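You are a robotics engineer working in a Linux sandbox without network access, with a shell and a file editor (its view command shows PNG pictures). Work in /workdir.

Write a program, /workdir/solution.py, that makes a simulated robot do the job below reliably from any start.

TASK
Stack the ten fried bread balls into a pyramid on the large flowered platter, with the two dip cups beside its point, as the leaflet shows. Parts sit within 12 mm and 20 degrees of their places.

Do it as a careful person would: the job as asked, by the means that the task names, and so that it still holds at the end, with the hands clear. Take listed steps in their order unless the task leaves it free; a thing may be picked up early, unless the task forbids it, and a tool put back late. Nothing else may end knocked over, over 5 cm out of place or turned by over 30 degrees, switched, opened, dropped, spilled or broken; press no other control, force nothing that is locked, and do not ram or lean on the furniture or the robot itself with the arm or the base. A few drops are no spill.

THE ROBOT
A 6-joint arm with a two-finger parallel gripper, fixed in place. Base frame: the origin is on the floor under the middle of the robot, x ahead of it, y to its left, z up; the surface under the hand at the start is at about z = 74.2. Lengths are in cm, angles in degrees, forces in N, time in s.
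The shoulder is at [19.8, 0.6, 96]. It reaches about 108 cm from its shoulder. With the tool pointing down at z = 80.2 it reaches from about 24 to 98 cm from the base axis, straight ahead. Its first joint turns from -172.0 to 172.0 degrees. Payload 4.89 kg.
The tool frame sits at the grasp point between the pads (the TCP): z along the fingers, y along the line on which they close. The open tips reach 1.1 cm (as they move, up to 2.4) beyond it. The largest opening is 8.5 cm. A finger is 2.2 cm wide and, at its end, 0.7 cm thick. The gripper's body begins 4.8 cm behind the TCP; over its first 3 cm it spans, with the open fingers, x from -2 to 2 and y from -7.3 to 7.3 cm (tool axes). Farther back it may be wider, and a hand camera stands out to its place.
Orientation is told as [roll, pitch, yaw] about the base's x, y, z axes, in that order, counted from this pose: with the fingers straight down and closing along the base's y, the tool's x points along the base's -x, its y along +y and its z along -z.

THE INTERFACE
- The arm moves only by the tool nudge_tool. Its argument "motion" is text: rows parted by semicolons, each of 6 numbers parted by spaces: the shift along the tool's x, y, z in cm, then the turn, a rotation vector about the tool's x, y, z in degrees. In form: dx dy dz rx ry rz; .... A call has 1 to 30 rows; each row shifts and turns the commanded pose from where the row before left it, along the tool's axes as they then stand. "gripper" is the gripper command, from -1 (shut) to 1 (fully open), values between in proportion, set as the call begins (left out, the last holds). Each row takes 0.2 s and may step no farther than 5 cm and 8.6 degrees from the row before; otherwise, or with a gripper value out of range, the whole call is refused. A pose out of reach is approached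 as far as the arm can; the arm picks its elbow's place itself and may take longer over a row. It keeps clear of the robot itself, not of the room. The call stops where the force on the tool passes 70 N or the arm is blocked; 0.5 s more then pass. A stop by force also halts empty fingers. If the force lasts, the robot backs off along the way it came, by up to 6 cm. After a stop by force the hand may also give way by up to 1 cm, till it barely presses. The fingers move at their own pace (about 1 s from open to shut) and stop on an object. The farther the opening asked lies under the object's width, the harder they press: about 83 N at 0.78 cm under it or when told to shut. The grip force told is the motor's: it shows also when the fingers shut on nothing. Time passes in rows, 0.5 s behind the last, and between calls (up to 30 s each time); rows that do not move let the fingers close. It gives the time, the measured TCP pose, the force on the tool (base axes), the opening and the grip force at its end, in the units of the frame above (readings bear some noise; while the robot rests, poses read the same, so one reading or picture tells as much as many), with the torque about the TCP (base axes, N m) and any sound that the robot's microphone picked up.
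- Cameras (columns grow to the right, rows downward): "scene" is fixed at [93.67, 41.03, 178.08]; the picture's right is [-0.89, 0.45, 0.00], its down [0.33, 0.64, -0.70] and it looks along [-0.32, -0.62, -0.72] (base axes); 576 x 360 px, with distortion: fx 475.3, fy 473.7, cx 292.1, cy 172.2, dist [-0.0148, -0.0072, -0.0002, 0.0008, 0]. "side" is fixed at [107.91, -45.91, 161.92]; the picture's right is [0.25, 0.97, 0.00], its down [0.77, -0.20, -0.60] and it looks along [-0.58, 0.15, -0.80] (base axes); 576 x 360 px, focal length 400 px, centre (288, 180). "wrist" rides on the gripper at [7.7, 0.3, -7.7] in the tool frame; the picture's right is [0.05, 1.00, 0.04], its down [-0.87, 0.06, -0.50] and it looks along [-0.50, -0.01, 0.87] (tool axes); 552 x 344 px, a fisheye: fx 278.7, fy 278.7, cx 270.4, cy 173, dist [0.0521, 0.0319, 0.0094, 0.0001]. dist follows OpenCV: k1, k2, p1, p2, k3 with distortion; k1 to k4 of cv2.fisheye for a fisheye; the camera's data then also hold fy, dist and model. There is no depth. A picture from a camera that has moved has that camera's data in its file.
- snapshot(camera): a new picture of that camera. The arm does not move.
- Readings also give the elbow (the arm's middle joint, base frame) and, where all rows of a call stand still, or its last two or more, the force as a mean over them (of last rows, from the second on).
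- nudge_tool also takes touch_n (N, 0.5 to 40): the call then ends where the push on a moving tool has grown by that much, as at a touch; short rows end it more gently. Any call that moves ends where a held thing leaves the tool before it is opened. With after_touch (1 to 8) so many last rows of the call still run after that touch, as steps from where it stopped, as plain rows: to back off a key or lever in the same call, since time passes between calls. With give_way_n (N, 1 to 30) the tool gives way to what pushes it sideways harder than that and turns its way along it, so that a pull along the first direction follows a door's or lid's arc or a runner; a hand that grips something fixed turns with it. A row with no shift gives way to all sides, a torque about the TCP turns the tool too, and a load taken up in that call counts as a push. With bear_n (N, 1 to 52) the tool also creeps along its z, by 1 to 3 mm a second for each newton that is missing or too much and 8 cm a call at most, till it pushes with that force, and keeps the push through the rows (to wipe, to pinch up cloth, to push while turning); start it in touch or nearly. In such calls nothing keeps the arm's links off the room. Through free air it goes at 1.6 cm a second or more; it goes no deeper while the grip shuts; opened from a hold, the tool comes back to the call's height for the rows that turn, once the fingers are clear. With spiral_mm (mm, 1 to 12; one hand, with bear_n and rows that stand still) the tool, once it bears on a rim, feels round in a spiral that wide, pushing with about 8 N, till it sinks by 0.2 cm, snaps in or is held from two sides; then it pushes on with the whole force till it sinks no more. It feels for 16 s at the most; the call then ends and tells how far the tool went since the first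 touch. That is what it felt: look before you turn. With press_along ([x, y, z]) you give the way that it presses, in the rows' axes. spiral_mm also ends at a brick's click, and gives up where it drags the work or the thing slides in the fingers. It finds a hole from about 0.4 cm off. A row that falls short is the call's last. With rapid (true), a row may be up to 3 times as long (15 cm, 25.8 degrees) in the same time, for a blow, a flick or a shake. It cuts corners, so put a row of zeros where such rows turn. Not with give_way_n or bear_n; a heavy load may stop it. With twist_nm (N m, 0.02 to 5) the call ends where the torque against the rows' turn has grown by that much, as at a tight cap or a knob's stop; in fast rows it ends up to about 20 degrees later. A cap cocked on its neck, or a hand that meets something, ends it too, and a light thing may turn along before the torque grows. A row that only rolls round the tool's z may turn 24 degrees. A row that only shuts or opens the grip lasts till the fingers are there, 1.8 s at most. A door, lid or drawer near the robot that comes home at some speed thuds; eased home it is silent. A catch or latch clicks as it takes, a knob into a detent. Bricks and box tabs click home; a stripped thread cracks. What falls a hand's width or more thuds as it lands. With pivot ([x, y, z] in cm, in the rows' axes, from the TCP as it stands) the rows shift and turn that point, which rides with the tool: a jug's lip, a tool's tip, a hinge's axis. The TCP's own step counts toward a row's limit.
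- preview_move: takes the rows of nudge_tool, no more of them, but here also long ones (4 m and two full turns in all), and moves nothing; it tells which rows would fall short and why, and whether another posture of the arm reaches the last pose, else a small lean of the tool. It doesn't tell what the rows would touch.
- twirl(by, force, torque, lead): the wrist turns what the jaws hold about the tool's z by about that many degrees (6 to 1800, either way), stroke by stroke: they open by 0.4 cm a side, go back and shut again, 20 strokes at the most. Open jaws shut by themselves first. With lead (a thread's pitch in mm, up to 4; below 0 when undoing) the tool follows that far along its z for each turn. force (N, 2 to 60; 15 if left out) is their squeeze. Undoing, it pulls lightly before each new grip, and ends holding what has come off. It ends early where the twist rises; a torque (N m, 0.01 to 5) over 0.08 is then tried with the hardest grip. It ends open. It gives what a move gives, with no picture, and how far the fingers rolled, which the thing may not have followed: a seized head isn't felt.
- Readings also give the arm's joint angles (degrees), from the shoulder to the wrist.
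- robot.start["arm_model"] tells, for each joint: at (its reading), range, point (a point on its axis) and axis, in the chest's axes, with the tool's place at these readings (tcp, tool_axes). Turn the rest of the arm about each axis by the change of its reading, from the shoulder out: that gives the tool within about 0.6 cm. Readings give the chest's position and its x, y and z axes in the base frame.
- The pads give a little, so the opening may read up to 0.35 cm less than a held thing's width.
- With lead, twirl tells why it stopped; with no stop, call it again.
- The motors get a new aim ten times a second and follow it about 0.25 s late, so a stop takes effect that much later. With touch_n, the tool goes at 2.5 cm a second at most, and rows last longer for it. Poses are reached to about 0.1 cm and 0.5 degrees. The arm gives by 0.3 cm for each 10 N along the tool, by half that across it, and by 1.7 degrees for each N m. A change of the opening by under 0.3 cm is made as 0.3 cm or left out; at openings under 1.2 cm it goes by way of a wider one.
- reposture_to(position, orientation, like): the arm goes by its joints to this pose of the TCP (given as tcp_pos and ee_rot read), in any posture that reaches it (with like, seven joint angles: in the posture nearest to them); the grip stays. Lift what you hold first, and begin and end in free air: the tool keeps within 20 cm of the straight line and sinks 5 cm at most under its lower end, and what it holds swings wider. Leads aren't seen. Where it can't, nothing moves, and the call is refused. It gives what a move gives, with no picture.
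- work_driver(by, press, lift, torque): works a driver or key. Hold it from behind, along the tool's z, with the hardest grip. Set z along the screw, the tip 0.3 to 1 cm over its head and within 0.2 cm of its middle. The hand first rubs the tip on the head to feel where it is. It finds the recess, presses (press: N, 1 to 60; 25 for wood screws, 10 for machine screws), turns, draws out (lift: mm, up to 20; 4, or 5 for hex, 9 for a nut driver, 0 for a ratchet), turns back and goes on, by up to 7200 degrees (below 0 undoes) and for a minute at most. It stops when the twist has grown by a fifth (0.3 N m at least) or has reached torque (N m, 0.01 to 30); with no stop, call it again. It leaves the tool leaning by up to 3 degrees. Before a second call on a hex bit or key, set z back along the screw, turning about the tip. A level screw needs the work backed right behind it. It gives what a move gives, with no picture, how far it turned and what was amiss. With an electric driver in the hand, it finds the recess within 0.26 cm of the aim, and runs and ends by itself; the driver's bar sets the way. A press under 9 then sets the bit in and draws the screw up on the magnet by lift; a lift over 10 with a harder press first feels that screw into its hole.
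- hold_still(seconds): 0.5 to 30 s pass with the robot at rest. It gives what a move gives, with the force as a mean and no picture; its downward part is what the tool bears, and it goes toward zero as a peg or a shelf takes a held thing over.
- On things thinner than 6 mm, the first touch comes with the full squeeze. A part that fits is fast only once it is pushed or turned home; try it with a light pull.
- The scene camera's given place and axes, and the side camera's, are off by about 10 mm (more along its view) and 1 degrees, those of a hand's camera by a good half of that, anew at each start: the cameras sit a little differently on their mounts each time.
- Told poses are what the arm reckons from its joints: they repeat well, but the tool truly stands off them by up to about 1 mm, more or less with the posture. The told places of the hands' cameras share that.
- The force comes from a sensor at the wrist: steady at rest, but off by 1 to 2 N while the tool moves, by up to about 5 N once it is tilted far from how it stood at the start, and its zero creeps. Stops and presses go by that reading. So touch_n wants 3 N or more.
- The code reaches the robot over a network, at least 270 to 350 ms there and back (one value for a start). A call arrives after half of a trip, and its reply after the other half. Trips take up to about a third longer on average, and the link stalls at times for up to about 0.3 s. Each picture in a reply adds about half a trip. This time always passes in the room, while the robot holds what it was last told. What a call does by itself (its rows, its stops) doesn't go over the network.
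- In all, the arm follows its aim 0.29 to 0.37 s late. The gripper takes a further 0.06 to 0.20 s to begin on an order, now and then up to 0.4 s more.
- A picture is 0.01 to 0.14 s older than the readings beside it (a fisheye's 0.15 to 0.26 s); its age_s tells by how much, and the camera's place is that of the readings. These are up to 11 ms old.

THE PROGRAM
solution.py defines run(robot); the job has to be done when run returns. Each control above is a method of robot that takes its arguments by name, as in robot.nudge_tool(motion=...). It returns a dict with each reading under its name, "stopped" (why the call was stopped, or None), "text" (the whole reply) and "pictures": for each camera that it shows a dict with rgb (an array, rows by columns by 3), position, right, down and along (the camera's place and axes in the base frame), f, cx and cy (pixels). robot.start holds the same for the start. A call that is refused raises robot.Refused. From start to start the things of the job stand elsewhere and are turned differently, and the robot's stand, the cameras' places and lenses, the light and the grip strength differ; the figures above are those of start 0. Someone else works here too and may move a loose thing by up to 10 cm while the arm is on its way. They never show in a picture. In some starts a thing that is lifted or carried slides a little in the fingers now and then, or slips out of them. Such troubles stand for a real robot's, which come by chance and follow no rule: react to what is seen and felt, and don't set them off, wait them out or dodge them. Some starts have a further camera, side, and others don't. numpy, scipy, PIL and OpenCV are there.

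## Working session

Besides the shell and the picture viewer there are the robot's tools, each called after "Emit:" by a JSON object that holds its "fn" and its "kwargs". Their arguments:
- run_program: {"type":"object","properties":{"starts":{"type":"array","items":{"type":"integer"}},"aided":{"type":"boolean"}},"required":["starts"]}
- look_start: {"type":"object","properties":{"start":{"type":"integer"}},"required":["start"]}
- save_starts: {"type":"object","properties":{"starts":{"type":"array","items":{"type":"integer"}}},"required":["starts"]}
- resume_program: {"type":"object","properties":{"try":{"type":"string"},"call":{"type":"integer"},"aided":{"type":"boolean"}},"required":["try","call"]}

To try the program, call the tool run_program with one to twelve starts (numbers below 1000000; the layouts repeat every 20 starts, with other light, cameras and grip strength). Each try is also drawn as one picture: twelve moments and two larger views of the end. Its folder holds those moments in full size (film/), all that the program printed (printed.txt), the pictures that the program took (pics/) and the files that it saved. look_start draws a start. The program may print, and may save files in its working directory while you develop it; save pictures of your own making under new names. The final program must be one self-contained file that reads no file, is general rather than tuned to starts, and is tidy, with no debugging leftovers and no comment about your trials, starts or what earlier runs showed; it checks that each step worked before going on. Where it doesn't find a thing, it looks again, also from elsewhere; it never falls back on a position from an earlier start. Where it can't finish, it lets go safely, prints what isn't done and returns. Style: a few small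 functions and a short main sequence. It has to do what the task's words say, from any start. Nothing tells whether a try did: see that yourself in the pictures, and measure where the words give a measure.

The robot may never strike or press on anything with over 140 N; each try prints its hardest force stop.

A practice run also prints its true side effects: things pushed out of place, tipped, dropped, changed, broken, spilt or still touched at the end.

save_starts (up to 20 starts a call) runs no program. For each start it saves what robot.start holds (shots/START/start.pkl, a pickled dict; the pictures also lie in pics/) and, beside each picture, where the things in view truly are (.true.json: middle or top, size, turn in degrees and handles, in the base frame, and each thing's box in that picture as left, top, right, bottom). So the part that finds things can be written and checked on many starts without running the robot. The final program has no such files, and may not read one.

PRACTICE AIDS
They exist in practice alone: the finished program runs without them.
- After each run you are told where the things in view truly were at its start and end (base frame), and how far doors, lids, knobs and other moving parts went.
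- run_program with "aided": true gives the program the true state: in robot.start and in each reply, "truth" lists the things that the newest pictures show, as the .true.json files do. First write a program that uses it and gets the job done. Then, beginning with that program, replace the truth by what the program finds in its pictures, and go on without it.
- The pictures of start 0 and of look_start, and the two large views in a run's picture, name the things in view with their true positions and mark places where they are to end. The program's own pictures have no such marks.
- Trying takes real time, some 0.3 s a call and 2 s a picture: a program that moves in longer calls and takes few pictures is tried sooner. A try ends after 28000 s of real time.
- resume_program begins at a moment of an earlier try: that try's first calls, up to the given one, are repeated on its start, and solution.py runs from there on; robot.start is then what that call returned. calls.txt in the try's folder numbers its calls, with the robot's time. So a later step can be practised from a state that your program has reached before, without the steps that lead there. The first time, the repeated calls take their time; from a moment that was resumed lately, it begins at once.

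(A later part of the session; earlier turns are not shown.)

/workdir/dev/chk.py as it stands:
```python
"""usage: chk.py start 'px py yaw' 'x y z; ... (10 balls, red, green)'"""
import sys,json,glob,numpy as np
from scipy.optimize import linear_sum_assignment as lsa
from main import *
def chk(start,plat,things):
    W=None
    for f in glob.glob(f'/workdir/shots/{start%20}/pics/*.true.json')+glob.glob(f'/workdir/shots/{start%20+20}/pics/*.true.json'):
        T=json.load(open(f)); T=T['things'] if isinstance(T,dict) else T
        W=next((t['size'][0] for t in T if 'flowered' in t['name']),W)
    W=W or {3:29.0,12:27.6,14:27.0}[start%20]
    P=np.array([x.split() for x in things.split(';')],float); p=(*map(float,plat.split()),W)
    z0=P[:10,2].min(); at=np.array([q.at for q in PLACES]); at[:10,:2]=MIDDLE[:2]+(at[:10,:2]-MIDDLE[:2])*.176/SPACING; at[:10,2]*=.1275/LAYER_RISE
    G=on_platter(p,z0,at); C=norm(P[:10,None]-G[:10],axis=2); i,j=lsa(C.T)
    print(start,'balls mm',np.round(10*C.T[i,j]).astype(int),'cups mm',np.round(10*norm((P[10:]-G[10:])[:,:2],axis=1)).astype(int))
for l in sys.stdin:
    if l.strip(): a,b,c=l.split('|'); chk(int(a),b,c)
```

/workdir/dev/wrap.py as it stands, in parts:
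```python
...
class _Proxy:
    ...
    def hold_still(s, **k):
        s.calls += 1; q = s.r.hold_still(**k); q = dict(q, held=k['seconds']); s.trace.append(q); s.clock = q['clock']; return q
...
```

Emit:
{"fn": "run_program", "kwargs": {"starts": [120,121,122,123,124,125,126,127,128,129,130,131]}}

```text
start 120: the program ran to its end; ended at 1252 s after 579 calls; force stops 0; side effects: none; picture: runs/058_start120/film.png
truly, at the start (base frame, cm): fried bread ball middle [21.5, -69.4, 76.7], turned -47.0 degrees; fried bread ball middle [79.8, -28.5, 76.7], turned -14.0 degrees; fried bread ball middle [31.0, -70.2, 76.7], turned -89.0 degrees; fried bread ball middle [84.8, -22.7, 76.7], turned -7.0 degrees; fried bread ball middle [35.8, -61.9, 76.7], turned 168.0 degrees; fried bread ball middle [79.0, -14.2, 76.7], turned -71.0 degrees; fried bread ball middle [29.8, -57.8, 76.7], turned -63.0 degrees; fried bread ball middle [70.1, -18.8, 76.7], turned 21.0 degrees; fried bread ball middle [24.1, -62.3, 76.7], turned -80.0 degrees; fried bread ball middle [71.5, -27.0, 76.7], turned 34.0 degrees; tomato sauce cup middle [58.6, -16.9, 75.6], turned 107.0 degrees; mint chutney cup middle [24.1, -44.0, 75.6], turned 115.0 degrees; large flowered platter middle [50.2, -43.4, 75.1], turned 163.0 degrees; steel draining plate middle [76.6, -22.4, 74.9], turned 54.0 degrees
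truly, at the end (base frame, cm): fried bread ball middle [51.2, -40.4, 76.7], turned -110.0 degrees; fried bread ball middle [50.5, -42.9, 80.2], turned -79.0 degrees; fried bread ball middle [51.4, -47.3, 80.2], turned -91.0 degrees; fried bread ball middle [49.5, -45.4, 83.7], turned -70.0 degrees; fried bread ball middle [44.4, -46.6, 76.7], turned -137.0 degrees; fried bread ball middle [47.0, -46.0, 80.2], turned -10.0 degrees; fried bread ball middle [48.8, -48.0, 76.7], turned -142.0 degrees; fried bread ball middle [47.9, -43.4, 76.7], turned 17.0 degrees; fried bread ball middle [52.1, -44.8, 76.7], turned -23.0 degrees; fried bread ball middle [53.1, -49.4, 76.7], turned 31.0 degrees; tomato sauce cup middle [57.6, -39.7, 76.1], turned -6.0 degrees; mint chutney cup middle [46.3, -36.2, 76.1], turned 102.0 degrees; large flowered platter middle [50.2, -43.4, 75.1], turned 163.0 degrees; platter leaflet middle [71.9, -64.9, 87.4], turned -154.0 degrees; steel draining plate middle [29.4, -64.9, 74.9], turned 24.0 degrees
The pyramid and both cups are in place.

start 121: the program ran to its end; ended at 1334 s after 614 calls; force stops 0; side effects: none; picture: runs/058_start121/film.png
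truly, at the start (base frame, cm): fried bread ball middle [40.9, -42.9, 76.1], turned -135.0 degrees; fried bread ball middle [72.0, 18.1, 76.1], turned -158.0 degrees; fried bread ball middle [48.4, -40.5, 76.1], turned 159.0 degrees; fried bread ball middle [78.2, 19.3, 76.1], turned 65.0 degrees; fried bread ball middle [46.5, -31.4, 76.1], turned 77.0 degrees; fried bread ball middle [74.0, 27.3, 76.1], turned -33.0 degrees; fried bread ball middle [41.4, -29.2, 76.1], turned -31.0 degrees; fried bread ball middle [67.5, 27.0, 76.1], turned -156.0 degrees; fried bread ball middle [37.0, -36.0, 76.1], turned -93.0 degrees; fried bread ball middle [65.7, 19.4, 76.1], turned -34.0 degrees; tomato sauce cup middle [30.0, -21.1, 75.1], turned -136.0 degrees; mint chutney cup middle [50.9, 11.3, 75.1], turned 43.0 degrees; steel draining plate middle [72.0, 22.8, 74.4], turned 45.0 degrees; large flowered platter middle [57.9, -7.1, 74.5], turned -109.0 degrees
truly, at the end (base frame, cm): fried bread ball middle [61.0, -13.0, 76.2], turned 155.0 degrees; fried bread ball middle [61.8, -6.1, 79.4], turned -112.0 degrees; fried bread ball middle [63.8, -4.4, 76.2], turned -152.0 degrees; fried bread ball middle [59.8, -7.9, 82.7], turned 56.0 degrees; fried bread ball middle [57.9, -9.4, 76.2], turned 127.0 degrees; fried bread ball middle [57.5, -6.9, 79.4], turned -46.0 degrees; fried bread ball middle [62.4, -8.6, 76.2], turned -44.0 degrees; fried bread ball middle [60.3, -10.3, 79.3], turned 130.0 degrees; fried bread ball middle [59.4, -5.1, 76.2], turned -168.0 degrees; fried bread ball middle [55.0, -6.1, 76.2], turned -47.0 degrees; tomato sauce cup middle [54.6, 0.0, 75.6], turned 164.0 degrees; mint chutney cup middle [50.8, -10.8, 75.6], turned 82.0 degrees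; large flowered platter middle [58.0, -7.1, 74.5], turned -109.0 degrees; platter leaflet middle [82.5, -27.2, 86.4], turned -115.0 degrees; steel draining plate middle [42.0, -36.7, 74.4], turned 52.0 degrees
The pyramid and both cups are in place.

start 122: the program ran to its end; ended at 1265 s after 587 calls; force stops 0; side effects: none; picture: runs/058_start122/film.png
truly, at the start (base frame, cm): fried bread ball middle [15.0, -61.5, 77.1], turned 31.0 degrees; fried bread ball middle [70.4, -31.6, 77.1], turned 20.0 degrees; fried bread ball middle [27.0, -62.6, 77.1], turned -23.0 degrees; fried bread ball middle [77.6, -29.4, 77.1], turned -161.0 degrees; fried bread ball middle [30.0, -56.1, 77.1], turned -36.0 degrees; fried bread ball middle [75.4, -22.6, 77.1], turned 15.0 degrees; fried bread ball middle [23.0, -52.0, 77.1], turned 141.0 degrees; fried bread ball middle [69.1, -17.8, 77.1], turned 176.0 degrees; fried bread ball middle [17.6, -54.5, 77.1], turned -150.0 degrees; fried bread ball middle [65.8, -26.6, 77.1], turned 101.0 degrees; tomato sauce cup middle [56.4, -15.9, 76.1], turned 178.0 degrees; mint chutney cup middle [20.3, -35.0, 76.1], turned 37.0 degrees; steel draining plate middle [71.6, -25.4, 75.2], turned 41.0 degrees
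truly, at the end (base frame, cm): fried bread ball middle [43.9, -48.8, 77.2], turned -40.0 degrees; fried bread ball middle [49.5, -43.8, 80.6], turned 65.0 degrees; fried bread ball middle [45.4, -46.4, 80.7], turned -87.0 degrees; fried bread ball middle [46.7, -43.9, 84.1], turned -176.0 degrees; fried bread ball middle [43.8, -44.0, 77.2], turned 20.0 degrees; fried bread ball middle [45.2, -41.5, 80.7], turned 2.0 degrees; fried bread ball middle [48.3, -46.4, 77.2], turned 91.0 degrees; fried bread ball middle [43.7, -39.0, 77.2], turned 163.0 degrees; fried bread ball middle [48.0, -41.4, 77.2], turned 141.0 degrees; fried bread ball middle [52.4, -43.9, 77.2], turned 149.0 degrees; tomato sauce cup middle [47.9, -33.8, 76.6], turned 115.0 degrees; mint chutney cup middle [37.2, -40.0, 76.6], turned 74.0 degrees; large flowered platter middle [45.6, -42.0, 75.5], turned -150.0 degrees; platter leaflet middle [70.0, -61.4, 88.8], turned -151.0 degrees; steel draining plate middle [21.8, -57.6, 75.2], turned 31.0 degrees
The pyramid and both cups are in place.

start 123: the program ran to its end; ended at 1290 s after 589 calls; force stops 0; side effects: none; picture: runs/058_start123/film.png
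truly, at the start (base frame, cm): fried bread ball middle [12.2, -57.4, 75.8], turned -59.0 degrees; fried bread ball middle [74.0, -22.2, 75.8], turned 161.0 degrees; fried bread ball middle [24.1, -59.2, 75.8], turned -10.0 degrees; fried bread ball middle [83.2, -20.4, 75.8], turned 162.0 degrees; fried bread ball middle [27.6, -51.5, 75.8], turned 134.0 degrees; fried bread ball middle [83.6, -12.8, 75.8], turned -14.0 degrees; fried bread ball middle [21.6, -45.8, 75.8], turned 159.0 degrees; fried bread ball middle [76.1, -13.5, 75.8], turned -108.0 degrees; fried bread ball middle [14.1, -47.8, 75.8], turned -166.0 degrees; fried bread ball middle [69.9, -17.2, 75.8], turned 9.0 degrees; tomato sauce cup middle [35.5, -21.9, 74.7], turned 148.0 degrees; mint chutney cup middle [58.1, -8.3, 74.7], turned 107.0 degrees; large flowered platter middle [50.0, -35.9, 74.1], turned -114.0 degrees; platter leaflet middle [67.3, -59.8, 87.0], turned -143.0 degrees; steel draining plate middle [77.4, -17.8, 73.7], turned 29.0 degrees
truly, at the end (base frame, cm): fried bread ball middle [52.8, -43.4, 75.9], turned -104.0 degrees; fried bread ball middle [54.8, -35.0, 79.6], turned -124.0 degrees; fried bread ball middle [57.3, -33.1, 75.9], turned 67.0 degrees; fried bread ball middle [52.3, -37.0, 83.1], turned 179.0 degrees; fried bread ball middle [49.6, -38.7, 75.9], turned -150.0 degrees; fried bread ball middle [49.4, -35.7, 79.7], turned 3.0 degrees; fried bread ball middle [55.1, -38.1, 75.9], turned 176.0 degrees; fried bread ball middle [52.5, -40.1, 79.5], turned -152.0 degrees; fried bread ball middle [51.8, -33.8, 75.9], turned 150.0 degrees; fried bread ball middle [46.6, -34.5, 75.9], turned 10.0 degrees; tomato sauce cup middle [46.9, -27.2, 75.3],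 turned 114.0 degrees; mint chutney cup middle [41.6, -39.4, 75.3], turned 172.0 degrees; large flowered platter middle [50.0, -35.9, 74.1], turned -114.0 degrees; platter leaflet middle [67.3, -59.8, 87.0], turned -143.0 degrees
The pyramid and both cups are in place.

start 124: the program ran to its end; ended at 1412 s after 666 calls; force stops 0; side effects: none; picture: runs/058_start124/film.png
truly, at the start (base frame, cm): fried bread ball middle [37.9, -44.2, 76.3], turned 83.0 degrees; fried bread ball middle [70.4, 12.8, 76.3], turned -130.0 degrees; fried bread ball middle [46.5, -43.0, 76.3], turned 60.0 degrees; fried bread ball middle [79.1, 14.5, 76.3], turned 69.0 degrees; fried bread ball middle [47.3, -36.8, 76.3], turned 38.0 degrees; fried bread ball middle [76.3, 22.8, 76.3], turned 50.0 degrees; fried bread ball middle [41.5, -32.0, 76.3], turned 140.0 degrees; fried bread ball middle [69.4, 21.2, 76.3], turned -136.0 degrees; fried bread ball middle [35.1, -38.1, 76.3], turned 108.0 degrees; fried bread ball middle [64.9, 15.8, 76.3], turned -93.0 degrees; tomato sauce cup middle [51.3, 11.0, 75.3], turned -134.0 degrees; mint chutney cup middle [27.1, -27.2, 75.3], turned -121.0 degrees; steel draining plate middle [43.2, -39.7, 74.4], turned 41.0 degrees; large flowered platter middle [57.0, -11.5, 74.6], turned -131.0 degrees
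truly, at the end (base frame, cm): fried bread ball middle [55.9, -14.1, 76.4], turned 112.0 degrees; fried bread ball middle [58.2, -15.9, 80.1], turned 140.0 degrees; fried bread ball middle [64.3, -11.3, 76.4], turned 91.0 degrees; fried bread ball middle [58.8, -13.1, 83.8], turned 42.0 degrees; fried bread ball middle [57.7, -18.7, 76.4], turned -11.0 degrees; fried bread ball middle [56.5, -11.3, 80.1], turned 21.0 degrees; fried bread ball middle [60.9, -15.0, 76.4], turned 111.0 degrees; fried bread ball middle [61.6, -12.2, 80.1], turned -106.0 degrees; fried bread ball middle [59.3, -10.4, 76.4], turned 25.0 degrees; fried bread ball middle [54.4, -9.3, 76.4], turned -133.0 degrees; tomato sauce cup middle [56.6, -2.6, 75.8], turned 147.0 degrees; mint chutney cup middle [48.1, -12.4, 75.8], turned -96.0 degrees; large flowered platter middle [57.0, -11.5, 74.6], turned -131.0 degrees; platter leaflet middle [84.3, -26.5, 87.9], turned -124.0 degrees; steel draining plate middle [43.2, -39.7, 74.4], turned 41.0 degrees
Looking again: stopped in row 24: the held thing left the tool; the commanded pose is now the measured one
The pyramid and both cups are in place.

start 125: the program ran to its end; ended at 1237 s after 576 calls; force stops 0; side effects: none; picture: runs/058_start125/film.png
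truly, at the start (base frame, cm): fried bread ball middle [38.0, -60.4, 76.4], turned 58.0 degrees; fried bread ball middle [83.3, -20.1, 76.4], turned -126.0 degrees; fried bread ball middle [44.7, -58.3, 76.4], turned 11.0 degrees; fried bread ball middle [89.4, -14.1, 76.4], turned 105.0 degrees; fried bread ball middle [47.0, -49.9, 76.4], turned 75.0 degrees; fried bread ball middle [84.8, -6.6, 76.4], turned -73.0 degrees; fried bread ball middle [38.7, -46.1, 76.4], turned -30.0 degrees; fried bread ball middle [77.6, -8.4, 76.4], turned -45.0 degrees; fried bread ball middle [34.6, -52.0, 76.4], turned -31.0 degrees; fried bread ball middle [78.0, -15.6, 76.4], turned 49.0 degrees; tomato sauce cup middle [31.7, -37.9, 75.3], turned 16.0 degrees; mint chutney cup middle [67.3, 2.4, 75.3], turned -19.0 degrees; large flowered platter middle [58.5, -26.6, 74.7], turned -141.0 degrees
truly, at the end (base frame, cm): fried bread ball middle [57.9, -33.6, 76.5], turned -24.0 degrees; fried bread ball middle [58.3, -26.1, 80.1], turned -147.0 degrees; fried bread ball middle [65.7, -27.5, 76.5], turned 47.0 degrees; fried bread ball middle [60.0, -28.4, 83.7], turned 82.0 degrees; fried bread ball middle [57.0, -28.7, 76.5], turned 109.0 degrees; fried bread ball middle [62.9, -28.0, 80.1], turned -40.0 degrees; fried bread ball middle [61.8, -30.6, 76.5], turned -79.0 degrees; fried bread ball middle [56.4, -23.9, 76.5], turned -70.0 degrees; fried bread ball middle [61.2, -25.6, 76.5], turned -116.0 degrees; fried bread ball middle [59.0, -31.0, 80.1], turned -36.0 degrees; tomato sauce cup middle [59.7, -18.0, 75.9], turned -59.0 degrees; mint chutney cup middle [49.7, -25.8, 75.9], turned 7.0 degrees; large flowered platter middle [58.5, -26.6, 74.7], turned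 -141.0 degrees; platter leaflet middle [75.2, -52.1, 86.3], turned -135.0 degrees; steel draining plate middle [82.9, -12.9, 74.4], turned 42.0 degrees; steel draining plate middle [40.7, -53.4, 74.4], turned 50.0 degrees
The pyramid and both cups are in place.

start 126: the program ran to its end; ended at 1290 s after 580 calls; force stops 0; side effects: none; picture: runs/058_start126/film.png
truly, at the start (base frame, cm): fried bread ball middle [33.8, -58.0, 77.0], turned 98.0 degrees; fried bread ball middle [91.0, -14.2, 77.0], turned -56.0 degrees; fried bread ball middle [43.0, -56.7, 77.0], turned 47.0 degrees; fried bread ball middle [97.0, -11.0, 77.0], turned 26.0 degrees; fried bread ball middle [47.7, -50.5, 77.0], turned -111.0 degrees; fried bread ball middle [93.2, -2.5, 77.0], turned 159.0 degrees; fried bread ball middle [40.3, -44.2, 77.0], turned 81.0 degrees; fried bread ball middle [87.2, -3.6, 77.0], turned 43.0 degrees; fried bread ball middle [34.1, -47.3, 77.0], turned 33.0 degrees; fried bread ball middle [82.4, -8.6, 77.0], turned 150.0 degrees; tomato sauce cup middle [70.1, -4.0, 75.9], turned -11.0 degrees; mint chutney cup middle [48.4, -23.2, 75.9], turned 172.0 degrees; steel draining plate middle [89.8, -8.3, 75.0], turned 41.0 degrees
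truly, at the end (base frame, cm): fried bread ball middle [66.0, -35.0, 77.1], turned 136.0 degrees; fried bread ball middle [71.9, -34.0, 80.9], turned -27.0 degrees; fried bread ball middle [74.8, -33.5, 77.1], turned 86.0 degrees; fried bread ball middle [69.1, -34.5, 84.7], turned 2.0 degrees; fried bread ball middle [66.9, -39.9, 77.1], turned 166.0 degrees; fried bread ball middle [67.1, -32.3, 80.9], turned 136.0 degrees; fried bread ball middle [69.9, -31.8, 77.1], turned -1.0 degrees; fried bread ball middle [67.9, -37.2, 80.9], turned -36.0 degrees; fried bread ball middle [70.9, -36.8, 77.1], turned 5.0 degrees; fried bread ball middle [65.2, -30.1, 77.1], turned 104.0 degrees; tomato sauce cup middle [68.4, -23.7, 76.5], turned -84.0 degrees; mint chutney cup middle [58.2, -32.1, 76.5], turned -159.0 degrees; large flowered platter middle [67.4, -32.7, 75.3], turned -140.0 degrees; platter leaflet middle [85.3, -56.4, 88.5], turned -142.0 degrees
The pyramid and both cups are in place.

start 127: the program ran to its end; ended at 1273 s after 597 calls; force stops 0; side effects: none; picture: runs/058_start127/film.png
truly, at the start (base frame, cm): fried bread ball middle [31.2, -61.2, 75.9], turned 80.0 degrees; fried bread ball middle [80.4, -32.5, 75.9], turned 15.0 degrees; fried bread ball middle [37.6, -55.8, 75.9], turned -6.0 degrees; fried bread ball middle [85.5, -34.6, 75.9], turned 161.0 degrees; fried bread ball middle [35.8, -48.9, 75.9], turned 102.0 degrees; fried bread ball middle [88.7, -23.7, 75.9], turned -32.0 degrees; fried bread ball middle [26.8, -50.5, 75.9], turned 8.0 degrees; fried bread ball middle [83.0, -22.7, 75.9], turned -96.0 degrees; fried bread ball middle [26.9, -57.6, 75.9], turned 28.0 degrees; fried bread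 ball middle [77.9, -25.1, 75.9], turned -141.0 degrees; tomato sauce cup middle [71.7, -10.1, 74.9], turned 3.0 degrees; mint chutney cup middle [43.1, -22.8, 74.9], turned -33.0 degrees; large flowered platter middle [57.2, -34.4, 74.3], turned -150.0 degrees; steel draining plate middle [32.5, -54.8, 74.1], turned 70.0 degrees
truly, at the end (base frame, cm): fried bread ball middle [63.3, -36.4, 75.9], turned 119.0 degrees; fried bread ball middle [60.7, -36.3, 79.2], turned 53.0 degrees; fried bread ball middle [55.7, -40.8, 75.9], turned -90.0 degrees; fried bread ball middle [58.1, -36.4, 82.5], turned 136.0 degrees; fried bread ball middle [59.6, -34.1, 75.9], turned 21.0 degrees; fried bread ball middle [57.0, -34.0, 79.2], turned -62.0 degrees; fried bread ball middle [59.6, -38.5, 75.9], turned -19.0 degrees; fried bread ball middle [56.9, -38.5, 79.2], turned 176.0 degrees; fried bread ball middle [55.7, -36.2, 75.9], turned 61.0 degrees; fried bread ball middle [55.7, -31.8, 75.9], turned 169.0 degrees; tomato sauce cup middle [59.4, -26.9, 75.4], turned -76.0 degrees; mint chutney cup middle [49.4, -32.6, 75.4], turned -9.0 degrees; large flowered platter middle [57.2, -34.4, 74.3], turned -150.0 degrees; platter leaflet middle [64.0, -68.7, 86.8], turned -151.0 degrees; steel draining plate middle [83.0, -28.0, 74.1], turned 13.0 degrees; steel draining plate middle [32.5, -54.8, 74.1], turned 70.0 degrees
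The pyramid and both cups are in place.

start 128: the program ran to its end; ended at 1502 s after 682 calls; force stops 0; side effects: none; picture: runs/058_start128/film.png
truly, at the start (base frame, cm): fried bread ball middle [36.4, -53.1, 75.9], turned -56.0 degrees; fried bread ball middle [88.9, -25.5, 75.9], turned 103.0 degrees; fried bread ball middle [42.5, -54.7, 75.9], turned 10.0 degrees; fried bread ball middle [95.2, -21.7, 75.9], turned -17.0 degrees; fried bread ball middle [46.1, -45.1, 75.9], turned 74.0 degrees; fried bread ball middle [96.2, -15.6, 75.9], turned 173.0 degrees; fried bread ball middle [38.5, -42.1, 75.9], turned 74.0 degrees; fried bread ball middle [86.2, -13.9, 75.9], turned -147.0 degrees; fried bread ball middle [33.2, -48.3, 75.9], turned 84.0 degrees; fried bread ball middle [86.0, -20.1, 75.9], turned -1.0 degrees; tomato sauce cup middle [67.6, -5.0, 74.9], turned -160.0 degrees; mint chutney cup middle [31.2, -33.1, 74.9], turned -87.0 degrees; steel draining plate middle [40.2, -48.3, 74.0], turned 34.0 degrees; large flowered platter middle [60.0, -27.0, 74.2], turned -168.0 degrees
truly, at the end (base frame, cm): fried bread ball middle [56.3, -33.0, 76.0], turned 11.0 degrees; fried bread ball middle [63.2, -30.1, 79.6], turned 114.0 degrees; fried bread ball middle [65.8, -31.0, 76.0], turned 17.0 degrees; fried bread ball middle [60.5, -29.3, 83.1], turned -74.0 degrees; fried bread ball middle [57.8, -28.4, 76.0], turned 81.0 degrees; fried bread ball middle [59.8, -26.5, 79.6], turned 122.0 degrees; fried bread ball middle [61.2, -32.0, 76.0], turned 21.0 degrees; fried bread ball middle [59.4, -23.8, 76.0], turned -173.0 degrees; fried bread ball middle [62.6, -27.4, 76.0], turned 153.0 degrees;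 fried bread ball middle [58.4, -31.2, 79.5], turned 69.0 degrees; tomato sauce cup middle [64.9, -19.9, 75.4], turned 99.0 degrees; mint chutney cup middle [52.7, -22.5, 75.4], turned -88.0 degrees; large flowered platter middle [60.0, -27.0, 74.2], turned -168.0 degrees; platter leaflet middle [74.7, -55.6, 86.1], turned -145.0 degrees; steel draining plate middle [40.2, -48.3, 74.0], turned 34.0 degrees; steel draining plate middle [90.8, -18.7, 74.0], turned 34.0 degrees
The pyramid and both cups are in place.

start 129: the program ran to its end; ended at 1390 s after 642 calls; force stops 0; side effects: fried ball broken; picture: runs/058_start129/film.png
truly, at the start (base frame, cm): fried bread ball middle [32.8, -66.7, 77.2], turned 2.0 degrees; fried bread ball middle [83.5, -25.1, 77.2], turned -39.0 degrees; fried bread ball middle [43.4, -68.1, 77.2], turned -111.0 degrees; fried bread ball middle [93.4, -21.0, 77.2], turned -20.0 degrees; fried bread ball middle [41.5, -59.4, 77.2], turned 117.0 degrees; fried bread ball middle [90.5, -13.7, 77.2], turned -57.0 degrees; fried bread ball middle [38.1, -54.7, 77.2], turned -96.0 degrees; fried bread ball middle [84.5, -13.6, 77.2], turned 162.0 degrees; fried bread ball middle [28.6, -60.9, 77.2], turned -143.0 degrees; fried bread ball middle [77.3, -17.7, 77.2], turned 58.0 degrees; tomato sauce cup middle [30.8, -37.0, 76.1], turned 106.0 degrees; mint chutney cup middle [72.8, -9.3, 76.1], turned 141.0 degrees; large flowered platter middle [58.5, -37.8, 75.5], turned -155.0 degrees; steel draining plate middle [36.8, -62.1, 75.4], turned 35.0 degrees
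truly, at the end (base frame, cm): fried bread ball middle [56.2, -44.6, 77.3], turned -90.0 degrees; fried bread ball middle [62.2, -40.0, 80.6], turned -7.0 degrees; fried bread ball middle [57.0, -34.8, 77.3], turned -140.0 degrees; fried bread ball middle [59.3, -39.9, 84.0], turned -38.0 degrees; fried bread ball middle [56.6, -39.5, 77.3], turned 148.0 degrees; fried bread ball middle [58.2, -37.3, 80.7], turned -94.0 degrees; fried bread ball middle [60.7, -42.4, 77.3], turned -124.0 degrees; fried bread ball middle [57.8, -42.1, 80.5], turned 78.0 degrees; fried bread ball middle [61.0, -37.4, 77.3], turned 124.0 degrees; fried bread ball middle [65.0, -40.4, 77.3], turned 86.0 degrees; tomato sauce cup middle [61.5, -30.1, 76.6], turned 28.0 degrees; mint chutney cup middle [50.6, -35.2, 76.6], turned 162.0 degrees; large flowered platter middle [58.5, -37.8, 75.5], turned -155.0 degrees; platter leaflet middle [84.4, -53.3, 87.1], turned -154.0 degrees; steel draining plate middle [36.8, -62.1, 75.4], turned 35.0 degrees
The pyramid and both cups are in place.

start 130: the program ran to its end; ended at 1369 s after 614 calls; force stops 0; side effects: none; picture: runs/058_start130/film.png
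truly, at the start (base frame, cm): fried bread ball middle [43.8, -42.2, 76.1], turned -26.0 degrees; fried bread ball middle [80.1, 2.1, 76.1], turned 18.0 degrees; fried bread ball middle [51.1, -40.7, 76.1], turned -124.0 degrees; fried bread ball middle [81.5, 9.5, 76.1], turned 47.0 degrees; fried bread ball middle [50.1, -33.5, 76.1], turned 122.0 degrees; fried bread ball middle [72.9, 15.9, 76.1], turned -37.0 degrees; fried bread ball middle [43.7, -31.2, 76.1], turned 148.0 degrees; fried bread ball middle [70.1, 11.3, 76.1], turned 83.0 degrees; fried bread ball middle [37.8, -38.1, 76.1], turned -158.0 degrees; fried bread ball middle [71.0, 5.0, 76.1], turned -132.0 degrees; tomato sauce cup middle [50.1, 5.3, 75.1], turned 88.0 degrees; mint chutney cup middle [48.4, -1.5, 75.1], turned -106.0 degrees
truly, at the end (base frame, cm): fried bread ball middle [63.1, -19.5, 76.2], turned -108.0 degrees; fried bread ball middle [61.6, -12.4, 79.3], turned -4.0 degrees; fried bread ball middle [68.7, -11.9, 76.2], turned -88.0 degrees; fried bread ball middle [63.7, -14.1, 82.3], turned 24.0 degrees; fried bread ball middle [61.3, -15.1, 76.2], turned 161.0 degrees; fried bread ball middle [66.2, -12.9, 79.3], turned -5.0 degrees; fried bread ball middle [66.0, -15.6, 76.2], turned 124.0 degrees; fried bread ball middle [59.4, -11.0, 76.2], turned -2.0 degrees; fried bread ball middle [64.1, -11.4, 76.2], turned 116.0 degrees; fried bread ball middle [63.5, -16.7, 79.2], turned 148.0 degrees; tomato sauce cup middle [61.0, -5.3, 75.6], turned 39.0 degrees; mint chutney cup middle [54.4, -14.4, 75.6], turned -79.0 degrees; platter leaflet middle [85.4, -22.1, 86.4], turned -121.0 degrees; large flowered platter middle [62.1, -12.9, 74.6], turned -126.0 degrees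; steel draining plate middle [76.1, 8.5, 74.4], turned 87.0 degrees; steel draining plate middle [44.6, -38.8, 74.4], turned 61.0 degrees
The pyramid and both cups are in place.

start 131: the program ran to its end; ended at 1632 s after 740 calls; force stops 0; side effects: none; picture: runs/058_start131/film.png
truly, at the start (base frame, cm): fried bread ball middle [63.2, -44.8, 76.4], turned -65.0 degrees; fried bread ball middle [100.9, 11.6, 76.4], turned -154.0 degrees; fried bread ball middle [69.8, -43.9, 76.4], turned -180.0 degrees; fried bread ball middle [103.2, 20.5, 76.4], turned -49.0 degrees; fried bread ball middle [70.0, -33.5, 76.4], turned 145.0 degrees; fried bread ball middle [94.8, 25.2, 76.4], turned -110.0 degrees; fried bread ball middle [61.9, -35.6, 76.4], turned -47.0 degrees; fried bread ball middle [91.8, 17.9, 76.4], turned 84.0 degrees; fried bread ball middle [58.5, -40.6, 76.4], turned 45.0 degrees; fried bread ball middle [94.8, 11.6, 76.4], turned -127.0 degrees; tomato sauce cup middle [58.4, -8.1, 75.3], turned 149.0 degrees; mint chutney cup middle [80.2, 16.2, 75.3], turned 63.0 degrees; steel draining plate middle [65.0, -40.7, 74.5], turned 67.0 degrees
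truly, at the end (base frame, cm): fried bread ball middle [75.4, -16.0, 76.5], turned -10.0 degrees; fried bread ball middle [78.4, -9.2, 80.1], turned 107.0 degrees; fried bread ball middle [84.9, -13.1, 76.5], turned 174.0 degrees; fried bread ball middle [79.3, -12.0, 83.6], turned -154.0 degrees; fried bread ball middle [76.4, -11.2, 76.5], turned 137.0 degrees; fried bread ball middle [82.1, -12.4, 80.0], turned -156.0 degrees; fried bread ball middle [80.1, -14.5, 76.5], turned -134.0 degrees; fried bread ball middle [77.7, -6.5, 76.5], turned 18.0 degrees; fried bread ball middle [81.1, -9.7, 76.5], turned 99.0 degrees; fried bread ball middle [77.3, -13.9, 80.0], turned -106.0 degrees; tomato sauce cup middle [82.8, -2.1, 75.8], turned 33.0 degrees; mint chutney cup middle [70.9, -5.8, 75.8], turned 48.0 degrees; large flowered platter middle [78.6, -9.6, 74.7], turned -163.0 degrees; platter leaflet middle [104.8, -21.8, 86.9], turned -124.0 degrees; steel draining plate middle [65.1, -40.7, 74.5], turned 67.0 degrees
The pyramid and both cups are in place.
```

```bash
cd /workdir/dev; python chk.py <<'E'
120|50.2 -43.4 163|51.2 -40.4 76.7;50.5 -42.9 80.2;51.4 -47.3 80.2;49.5 -45.4 83.7;44.4 -46.6 76.7;47.0 -46.0 80.2;48.8 -48.0 76.7;47.9 -43.4 76.7;52.1 -44.8 76.7;53.1 -49.4 76.7;57.6 -39.7 0;46.3 -36.2 0
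121|58.0 -7.1 -109|61.0 -13.0 76.2;61.8 -6.1 79.4;63.8 -4.4 76.2;59.8 -7.9 82.7;57.9 -9.4 76.2;57.5 -6.9 79.4;62.4 -8.6 76.2;60.3 -10.3 79.3;59.4 -5.1 76.2;55.0 -6.1 76.2;54.6 0.0 0;50.8 -10.8 0
122|45.6 -42.0 -150|43.9 -48.8 77.2;49.5 -43.8 80.6;45.4 -46.4 80.7;46.7 -43.9 84.1;43.8 -44.0 77.2;45.2 -41.5 80.7;48.3 -46.4 77.2;43.7 -39.0 77.2;48.0 -41.4 77.2;52.4 -43.9 77.2;47.9 -33.8 0;37.2 -40.0 0
123|50.0 -35.9 -114|52.8 -43.4 75.9;54.8 -35.0 79.6;57.3 -33.1 75.9;52.3 -37.0 83.1;49.6 -38.7 75.9;49.4 -35.7 79.7;55.1 -38.1 75.9;52.5 -40.1 79.5;51.8 -33.8 75.9;46.6 -34.5 75.9;46.9 -27.2 0;41.6 -39.4 0
124|57.0 -11.5 -131|55.9 -14.1 76.4;58.2 -15.9 80.1;64.3 -11.3 76.4;58.8 -13.1 83.8;57.7 -18.7 76.4;56.5 -11.3 80.1;60.9 -15.0 76.4;61.6 -12.2 80.1;59.3 -10.4 76.4;54.4 -9.3 76.4;56.6 -2.6 0;48.1 -12.4 0
125|58.5 -26.6 -141|57.9 -33.6 76.5;58.3 -26.1 80.1;65.7 -27.5 76.5;60.0 -28.4 83.7;57.0 -28.7 76.5;62.9 -28.0 80.1;61.8 -30.6 76.5;56.4 -23.9 76.5;61.2 -25.6 76.5;59.0 -31.0 80.1;59.7 -18.0 0;49.7 -25.8 0
126|67.4 -32.7 -140|66.0 -35.0 77.1;71.9 -34.0 80.9;74.8 -33.5 77.1;69.1 -34.5 84.7;66.9 -39.9 77.1;67.1 -32.3 80.9;69.9 -31.8 77.1;67.9 -37.2 80.9;70.9 -36.8 77.1;65.2 -30.1 77.1;68.4 -23.7 0;58.2 -32.1 0
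127|57.2 -34.4 -150|63.3 -36.4 75.9;60.7 -36.3 79.2;55.7 -40.8 75.9;58.1 -36.4 82.5;59.6 -34.1 75.9;57.0 -34.0 79.2;59.6 -38.5 75.9;56.9 -38.5 79.2;55.7 -36.2 75.9;55.7 -31.8 75.9;59.4 -26.9 0;49.4 -32.6 0
128|60.0 -27.0 -168|56.3 -33.0 76.0;63.2 -30.1 79.6;65.8 -31.0 76.0;60.5 -29.3 83.1;57.8 -28.4 76.0;59.8 -26.5 79.6;61.2 -32.0 76.0;59.4 -23.8 76.0;62.6 -27.4 76.0;58.4 -31.2 79.5;64.9 -19.9 0;52.7 -22.5 0
129|58.5 -37.8 -155|56.2 -44.6 77.3;62.2 -40.0 80.6;57.0 -34.8 77.3;59.3 -39.9 84.0;56.6 -39.5 77.3;58.2 -37.3 80.7;60.7 -42.4 77.3;57.8 -42.1 80.5;61.0 -37.4 77.3;65.0 -40.4 77.3;61.5 -30.1 0;50.6 -35.2 0
130|62.1 -12.9 -126|63.1 -19.5 76.2;61.6 -12.4 79.3;68.7 -11.9 76.2;63.7 -14.1 82.3;61.3 -15.1 76.2;66.2 -12.9 79.3;66.0 -15.6 76.2;59.4 -11.0 76.2;64.1 -11.4 76.2;63.5 -16.7 79.2;61.0 -5.3 0;54.4 -14.4 0
131|78.6 -9.6 -163|75.4 -16.0 76.5;78.4 -9.2 80.1;84.9 -13.1 76.5;79.3 -12.0 83.6;76.4 -11.2 76.5;82.1 -12.4 80.0;80.1 -14.5 76.5;77.7 -6.5 76.5;81.1 -9.7 76.5;77.3 -13.9 80.0;82.8 -2.1 0;70.9 -5.8 0
E
cat wrap.py; cat lg.sh; cat sum.sh; ls; cat x2.py x3.py 2>/dev/null | head -80
```

```text
120 balls mm [0 1 2 1 1 1 2 2 2 3] cups mm [1 1]
121 balls mm [0 2 1 2 0 1 2 1 0 2] cups mm [1 1]
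122 balls mm [3 1 2 1 2 3 1 1 1 0] cups mm [1 1]
123 balls mm [3 1 2 7 5 2 3 3 1 3] cups mm [1 1]
124 balls mm [1 2 2 1 2 1 1 2 2 2] cups mm [1 1]
125 balls mm [1 3 2 0 2 1 1 2 2 1] cups mm [2 1]
126 balls mm [2 1 0 1 2 1 1 2 2 3] cups mm [0 2]
127 balls mm [2 2 1 2 2 1 2 2 1 3] cups mm [1 2]
128 balls mm [2 1 1 1 1 1 2 2 1 2] cups mm [1 1]
129 balls mm [3 1 1 5 3 1 2 1 1 2] cups mm [1 1]
130 balls mm [2 2 1 4 4 3 2 2 2 2] cups mm [1 1]
131 balls mm [1 0 2 2 3 1 2 1 2 3] cups mm [1 1]


# ======== dev wrapper
import sys, time, traceback, contextlib
np.set_printoptions(precision=2, suppress=True, linewidth=200)
_T = dict(things=[], platter=None, n=0, D=None)
def _things(nm): return [t for t in _T['things'] if nm in t['name']]
_NM = {'ball': 'bread ball', 'red cup': 'tomato', 'green cup': 'mint'}
def _near(kind, p):
    L = _things(_NM[kind])
    if not L: return np.full(3, np.nan), None
    c = lambda t: np.array(t['centre'], float) if kind == 'ball' else np.r_[t['centre'][:2], t['foot_top_z'][1]]
    t = min(L, key=lambda t: norm(c(t) - p)); return c(t), t['tilt']
class _Proxy:
    def __init__(s, r): s.r = r; s.start = r.start; s.Refused = r.Refused; s.calls = 0; s.take(r.start); s.trace = []
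    def take(s, q):
        T = q.get('truth')
        if T:
            _T['things'] = T['things'] if isinstance(T, dict) else T
            for t in _things('flowered'): _T['platter'] = np.array([*t['centre'][:2], t['yaw'], t['size'][0]])
            for t in _things('bread ball'): _T['D'] = t['size'][0]
    def snapshot(s, **k):
        s.calls += 1; q = s.r.snapshot(**k); s.take(q); return q
    def hold_still(s, **k):
        s.calls += 1; q = s.r.hold_still(**k); q = dict(q, held=k['seconds']); s.trace.append(q); s.clock = q['clock']; return q
    def nudge_tool(s, **k):
        s.calls += 1; q = s.r.nudge_tool(**k); s.trace.append(dict(q, asked=k.get('gripper'))); s.clock = q['clock']
        snd = [l for l in q['text'].split('\n') if 'sound' in l.lower() or 'heard' in l.lower()]
        if snd: print('   SOUND', s.calls, snd)
        return q
def _after(owner, name, hook):
    f = owner[name] if isinstance(owner, dict) else getattr(owner, name)
    def g(*a, **k):
        _P.trace = []
        out = f(*a, **k)
        try: hook(out, *a, **k)
        except Exception: traceback.print_exc(file=sys.stdout)
        return out
    owner.__setitem__(name, g) if isinstance(owner, dict) else setattr(owner, name, g)
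def _h_survey(o, s):
    print('SURVEY call', _P.calls, {k: len(v) for k, v in s.loose.items()}, 'level %.2f' % s.level, 'mount', s.mount, 'hue', s.ball_hue)
def _h_inspect(o, s):
    E = [min([c - s.point(PLACES[i].at) for c in s.served[PLACES[i].kind]], key=norm) for i in sorted(s.filled)]
    print('INSPECT call', _P.calls, 't %.0f' % _P.clock, 'filled', len(s.filled), 'strays', [np.round(c, 1).tolist() for k in SHAPES for c in s.strays(k)],
          'off', ' '.join('%.0f' % (10 * norm(e[:2])) if norm(e) < 2 else '-' for e in E), 'platter', s.platter)
def _h_measure(o, s, kind, centre):
    print('   look', kind, 'shift', (o - centre)[:2])
def _h_trace(o, v, kind, c, r):
    if sys._getframe(2).f_code.co_name in ('is_still_there', '<listcomp>') and kind != 'ruddy crust': print('   last', o and '%.2f/%.2f' % (apart(o.centre, c), o.share))
def _h_close(o, h, w):
    print('   grip', ' '.join('%.2f%s' % (q['grip_width'] - w, '!' if q['stopped'] else '') for q in _P.trace if q.get('asked') is not None),
          'F %.1f' % np.mean([q['grip_force'] for q in _P.trace[-4:]]), 'max', max(q['grip_force'] for q in _P.trace), 'pose', h.pose, 'r %.1f' % apart(h.pose, SHOULDER))
def _h_down(o, h, z, hollow):
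    Q = [q for q in _P.trace if 'held' in q]; f = lambda q: np.array(q.get('mean force', q['wrist_force'])); out = ''
    for p, q in zip(Q, Q[1:]):
        e = f(p) - f(q)
        if q['held'] < 2: last = ' %.2f:%.1f' % (q['tcp_pos'][2] - z, f(q)[2] - f(Q[0])[2])
        elif e[2] > .09: out += last + '(%.2f,%.2f@%.0f)' % (e[2], norm(e[:2]), np.degrees(np.arctan2(e[1], e[0]))); last = ''
    print('   down call', _P.calls, out + last, 'side %.2f' % apart(np.array(Q[0]['tcp_pos']), h.pose), 'gf', Q[-1]['grip_force'])
def _h_open(o, h, w):
    print('   open', ' '.join('%.2f%s' % (q['grip_width'] - w, '!' if q['stopped'] else '') for q in _P.trace[:-2]), 'peak', max(q['grip_force'] for q in _P.trace))
_run = run
def run(robot):
    global _P
    _P = _Proxy(robot)
    if not _T['n']:
        _T['n'] = 1; G = globals()
        _after(Scene, 'survey', _h_survey); _after(Scene, 'empty_places', _h_inspect); _after(G, 'measure', _h_measure); _after(G, 'trace', _h_trace)
        _after(Hand, 'grip_gently', _h_close); _after(Hand, 'grip_firmly', _h_close); _after(Hand, 'touch_down', _h_down); _after(Hand, 'let_go', _h_open)
    t0 = time.process_time()
    with open('log.txt', 'w') as f, contextlib.redirect_stdout(f):
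        try: _run(_P)
        except Exception: traceback.print_exc(file=sys.stdout)
        print('END calls', _P.calls, 'cpu %.0f' % (time.process_time() - t0))
#!/bin/bash
sed -E 's/; the commanded pos.*//; s/mount.*//; s/platter \[.*//; s/ +/ /g; s/look (ball|red cup|green cup) shift.*//; s/^ last.*//; s/pose \[.*\] r/r/' /workdir/runs/$1/log.txt | tr '\n' ' ' | sed -E 's/ +/ /g; s/INSPECT call/\nI/g' | sed -n "$2"
#!/bin/bash
for d in /workdir/runs/$1_start*; do f=$d/log.txt; echo "== $(basename $d) $(tail -2 $f | cut -c1-50| tr '\n' ' ')"; grep -oE "(Looking again|Trouble|SOUND|Traceback).*" $f | cut -c1-80 | sed 's/Looking again//' | tr '\n' ';'; python3 - $f <<'Q'
import re,sys
t=open(sys.argv[1]).read()
print(' filled',*re.findall(r'filled (\d+)',t))
print('   F',*['%s%s'%(a,'/'+b if float(b)>float(a)+2 else '') for a,b in re.findall(r'F ([\d.]+) max ([\d.]+)',t)],'sq',*re.findall(r'sq ([\d.-]+)',t)[-1:],'!',t.count('!'))
L=[tuple(map(float,x)) for x in re.findall(r'last ([\d.]+)/([\d.]+)',t)]
print('   last max %.2f min share %.2f'%(max(a for a,b in L),min(b for a,b in L)),'down',*re.findall(r'(-?[\d.]+):\S+ side',t))
Q
done
aided_build.py
base.py
cam.py
chk.py
data.py
drop.py
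ed.py
lay.py
leaf_rect.png
lg.sh
main.py
main_v1.py
main_v3.py
main_v4.py
main_v5.py
main_v5_clean.py
main_v6.py
main_v7.py
mounts.pkl
o.txt
pics.py
plat.py
sheet.py
sheet_scene0.png
sheet_scene1.png
sheet_side0.png
sheet_side1.png
sheet_wrist0.png
sheet_wrist1.png
sum.sh
t1.py
t10.py
t2.py
t3.py
t4.py
t5.py
t6.py
t7.py
t8.py
t9.py
vis.py
wrap.py
x1.py
x2.py
x3.py
x4.py
x5.py
x6.py
x7.py
x8.py
xh.py
xres.py
z.jpg
z.png

def run(robot):
    h=Hand(robot); s=Scene(h); s.survey(); s.inspect(); D=s.size; print('D %.2f'%D)
    balls=sorted(s.loose['ball'],key=lambda b:apart(b,SHOULDER))
    def steps(w):
        n=int(np.ceil((D+.15-w)/.3)); h.open_to(D+1); h.open_to(w+n*.3); t=''
        for _ in range(n):
            if h.opening>w+.2: h.open_to(h.opening-.3); t+='!' if h.reading['stopped'] else ''
        return t
    F=lambda:np.mean([robot.hold_still(seconds=.5)['grip_force'] for _ in range(2)])
    for k,b in enumerate(balls[:7]):
        b=measure(s,'ball',b); g=best_grasp(s,'ball',b)[1]; h.open_to(D+1.3); h.travel(g,g[2]+6)
        steps(D-.3); f0=F(); out='ball %d %.2f:%.1f |'%(k,D-h.opening,f0)
        if k==6:
            h.move(g+.3*LIFT); a=h.upward_force(2); h.open_to(D+.5); print('weight',h.upward_force(2)-a); break
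        for x in (np.arange(.45,1.5,.1) if k<3 else (.4,.45,.5,.55,.6,.7,.8,1,1.3,1.6,2)):
            if k<3: t=steps(D-x); out+=' %.2f:%.1f%s'%(D-h.opening,F(),t)
            else: h.open_to(D+2.5); h.open_to(D-.4+x); h.open_to(D-.4); out+=' %.2f>%.2f%s'%(x,D-h.opening,'!' if h.reading['stopped'] else '')
            steps(D-.3); f=F()
            if f<.35*f0: out+=' DENT %.2f:%.1f'%(D-h.opening,f); break
        print(out); h.let_go(D)

def run(robot):
    import contextlib
    with open('log.txt','w') as f, contextlib.redirect_stdout(f): _x(robot)
def _x(robot):
    h=Hand(robot); s=Scene(h); s.survey(); s.inspect(); D=s.size; print('D %.2f'%D)
    balls=sorted(s.loose['ball'],key=lambda b:apart(b,SHOULDER)); texts=set()
    def g(w,rows):
        t=h.reading['clock']; h.send(rows,gripper=float(2*w/8.5-1)); r=h.reading
        if r['stopped'] and r['stopped'] not in texts: texts.add(r['stopped']); print('TEXT',r['text'])
        return '%.2f%s(%.1fs,%.0f)'%(h.opening-D,'!' if r['stopped'] else '',r['clock']-t,r['grip_force'])
    tiny=[np.array([0,0,.002*(-1)**i,0,0,0]) for i in range(4)]
    R={'a27':(.27,[STILL]*2),'a30':(.30,[STILL]*2),'a34':(.34,[STILL]*2),'one':(.27,[STILL]),'tiny':(.27,tiny),'tiny31':(.31,tiny)}
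    F=lambda:np.mean([robot.hold_still(seconds=.5)['grip_force'] for _ in range(2)])
    for k,b in enumerate(balls[:3]):
        b=measure(s,'ball',b); p=best_grasp(s,'ball',b)[1]; h.open_to(D+1.3); h.travel(p,p[2]+6)
        for name,(st,rows) in R.items():
            for start in (.35,.45,.55):
                h.open_to(D+1.1); h.open_to(D+start); out='%d %6s %.2f'%(k,name,h.opening-D)
                for _ in range(3): out+=' '+g(h.opening-st,rows)
                f=F(); print(out,'F %.1f'%f,'%.2f'%(robot.hold_still(seconds=.5)['grip_width']-D))
        h.let_go(D)
```

View /workdir/runs/058_start129/film.png

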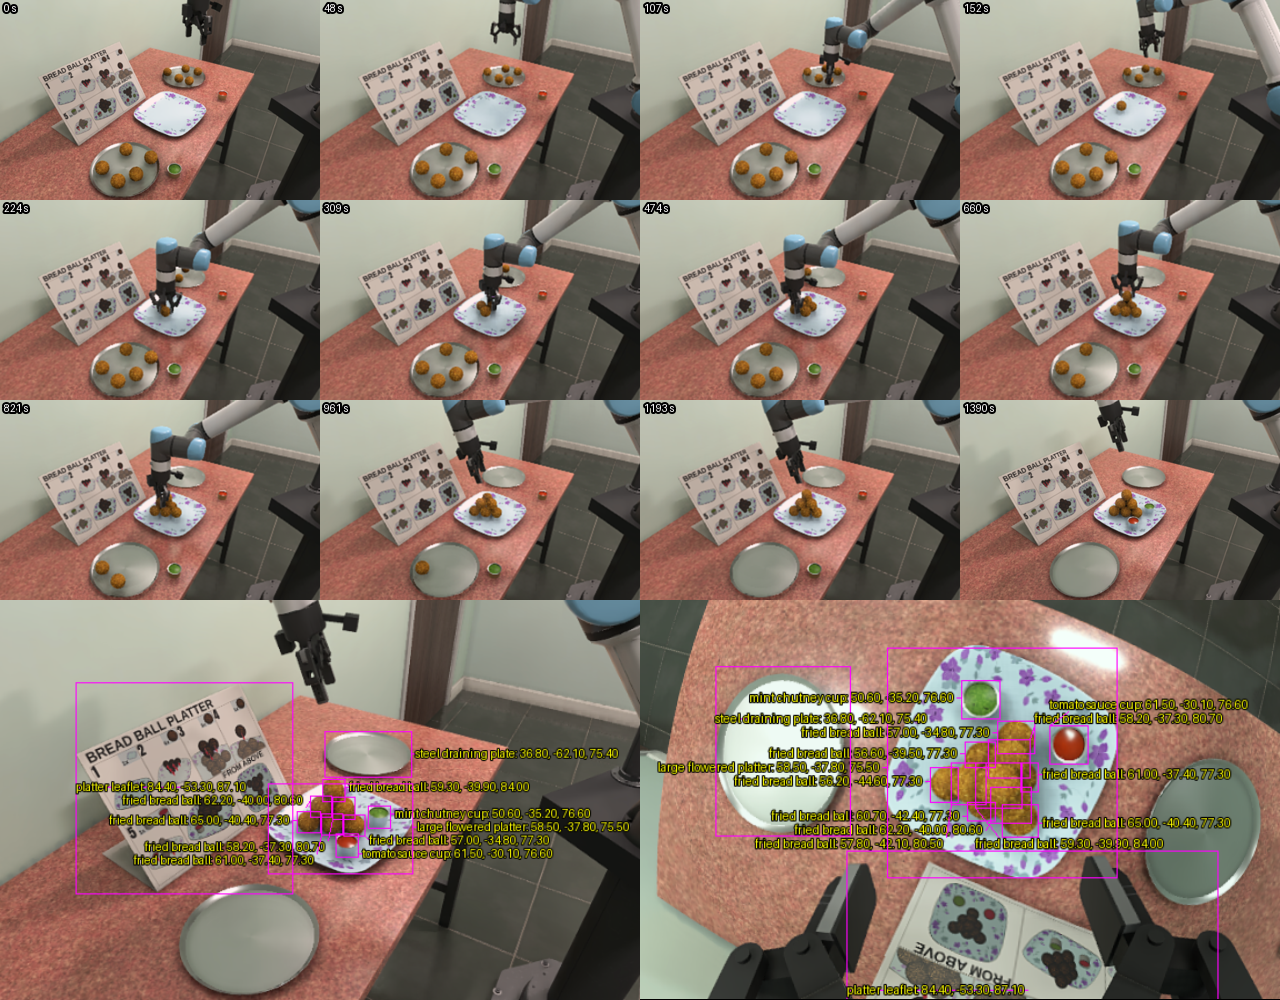

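```bash
cd /workdir/dev && cat > seq.py <<'E'
import sys
L=[l.split() for l in open(f'/workdir/runs/{sys.argv[1]}/calls.txt') if l[0].isdigit()]
t0=0; out=''
for l in L:
    n,t,k=int(l[0]),float(l[1]),l[3]
    if k=='snapshot': out+=f'\n{n} S'
    else: out+=' %s%.1f%s'%(k[0],t-t0,'*' if len(l)>4 else '')
    t0=t
print('\n'.join(l for l in out.split('\n') if ' h' in l and (len(sys.argv)>2 or l.rstrip().split()[-1][0]=='h')))
E
python seq.py 058_start129; head -3 ../runs/058_start129/calls.txt; grep -v -E "(snapshot|nudge_tool|hold_still)$" ../runs/058_start129/calls.txt | head
```

```text
39 S n2.8 n1.6 n1.8 n1.4 n1.5 h1.3 h1.4 h1.3 n1.7 h1.4 h1.4 h1.4
77 S n2.8 n1.6 n1.6 n1.4 n1.6 h1.3 h1.4 h1.4 n1.6 h1.4 h1.3 h1.4
125 S n2.9 n1.6 n1.6 n1.3 n1.4 h1.4 h1.3 h1.4 n1.5 h1.4 h1.4 h1.4
169 S n2.8 n1.6 n1.6 n1.4 n1.4 h1.4 h1.4 h1.4 n2.2 h1.3 h1.4 h1.4 n1.6 h1.4 h1.4 h1.4
217 S n2.8 n1.6 n1.8 n1.4 n1.3 h1.4 h1.4 h1.4 n1.6 h1.4 h1.3 h1.5
261 S n2.9 n1.6 n1.6 n1.4 n1.6 h1.3 h1.4 h1.4 n1.6 h1.4 h1.4 h1.4
306 S n2.8 n1.6 n1.8 n1.4 n1.7 h1.3 h1.4 h1.3 n1.6 h1.4 h1.4 h1.4
356 S n2.9 n1.6 n1.8 n1.4 n1.4 h1.4 h1.3 h1.4 n1.6 h1.4 h1.4 h1.4
407 S n2.9 n1.5 n1.6 n1.5 n1.5 h1.4 h1.5 h1.4 n1.8 h1.4 h1.4 h1.3 n1.8 h1.4 h1.4 h1.4
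506 S n2.8 n1.6 n1.8 n1.4 n1.6 h1.3 h1.4 h1.4 n1.6 h1.3 h1.4 h1.4
561 S n2.3 n1.6 n1.6 n1.4 n1.6 h1.4 h1.4 h1.4
604 S n2.4 n1.6 n1.8 n1.3 n0.9 h1.4 h1.3 h1.4
1 0.2 s snapshot
2 4.4 s nudge_tool
3 4.7 s snapshot
```

```bash
cd /workdir; cat > dev/stub.py <<'E'
def run(robot):
    for _ in range(3):
        q = robot.hold_still(seconds=.5)
        print(q['grip_width'], q['grip_force'], q['tcp_pos'])
E
cp dev/stub.py solution.py
```

```text
(no output)
```

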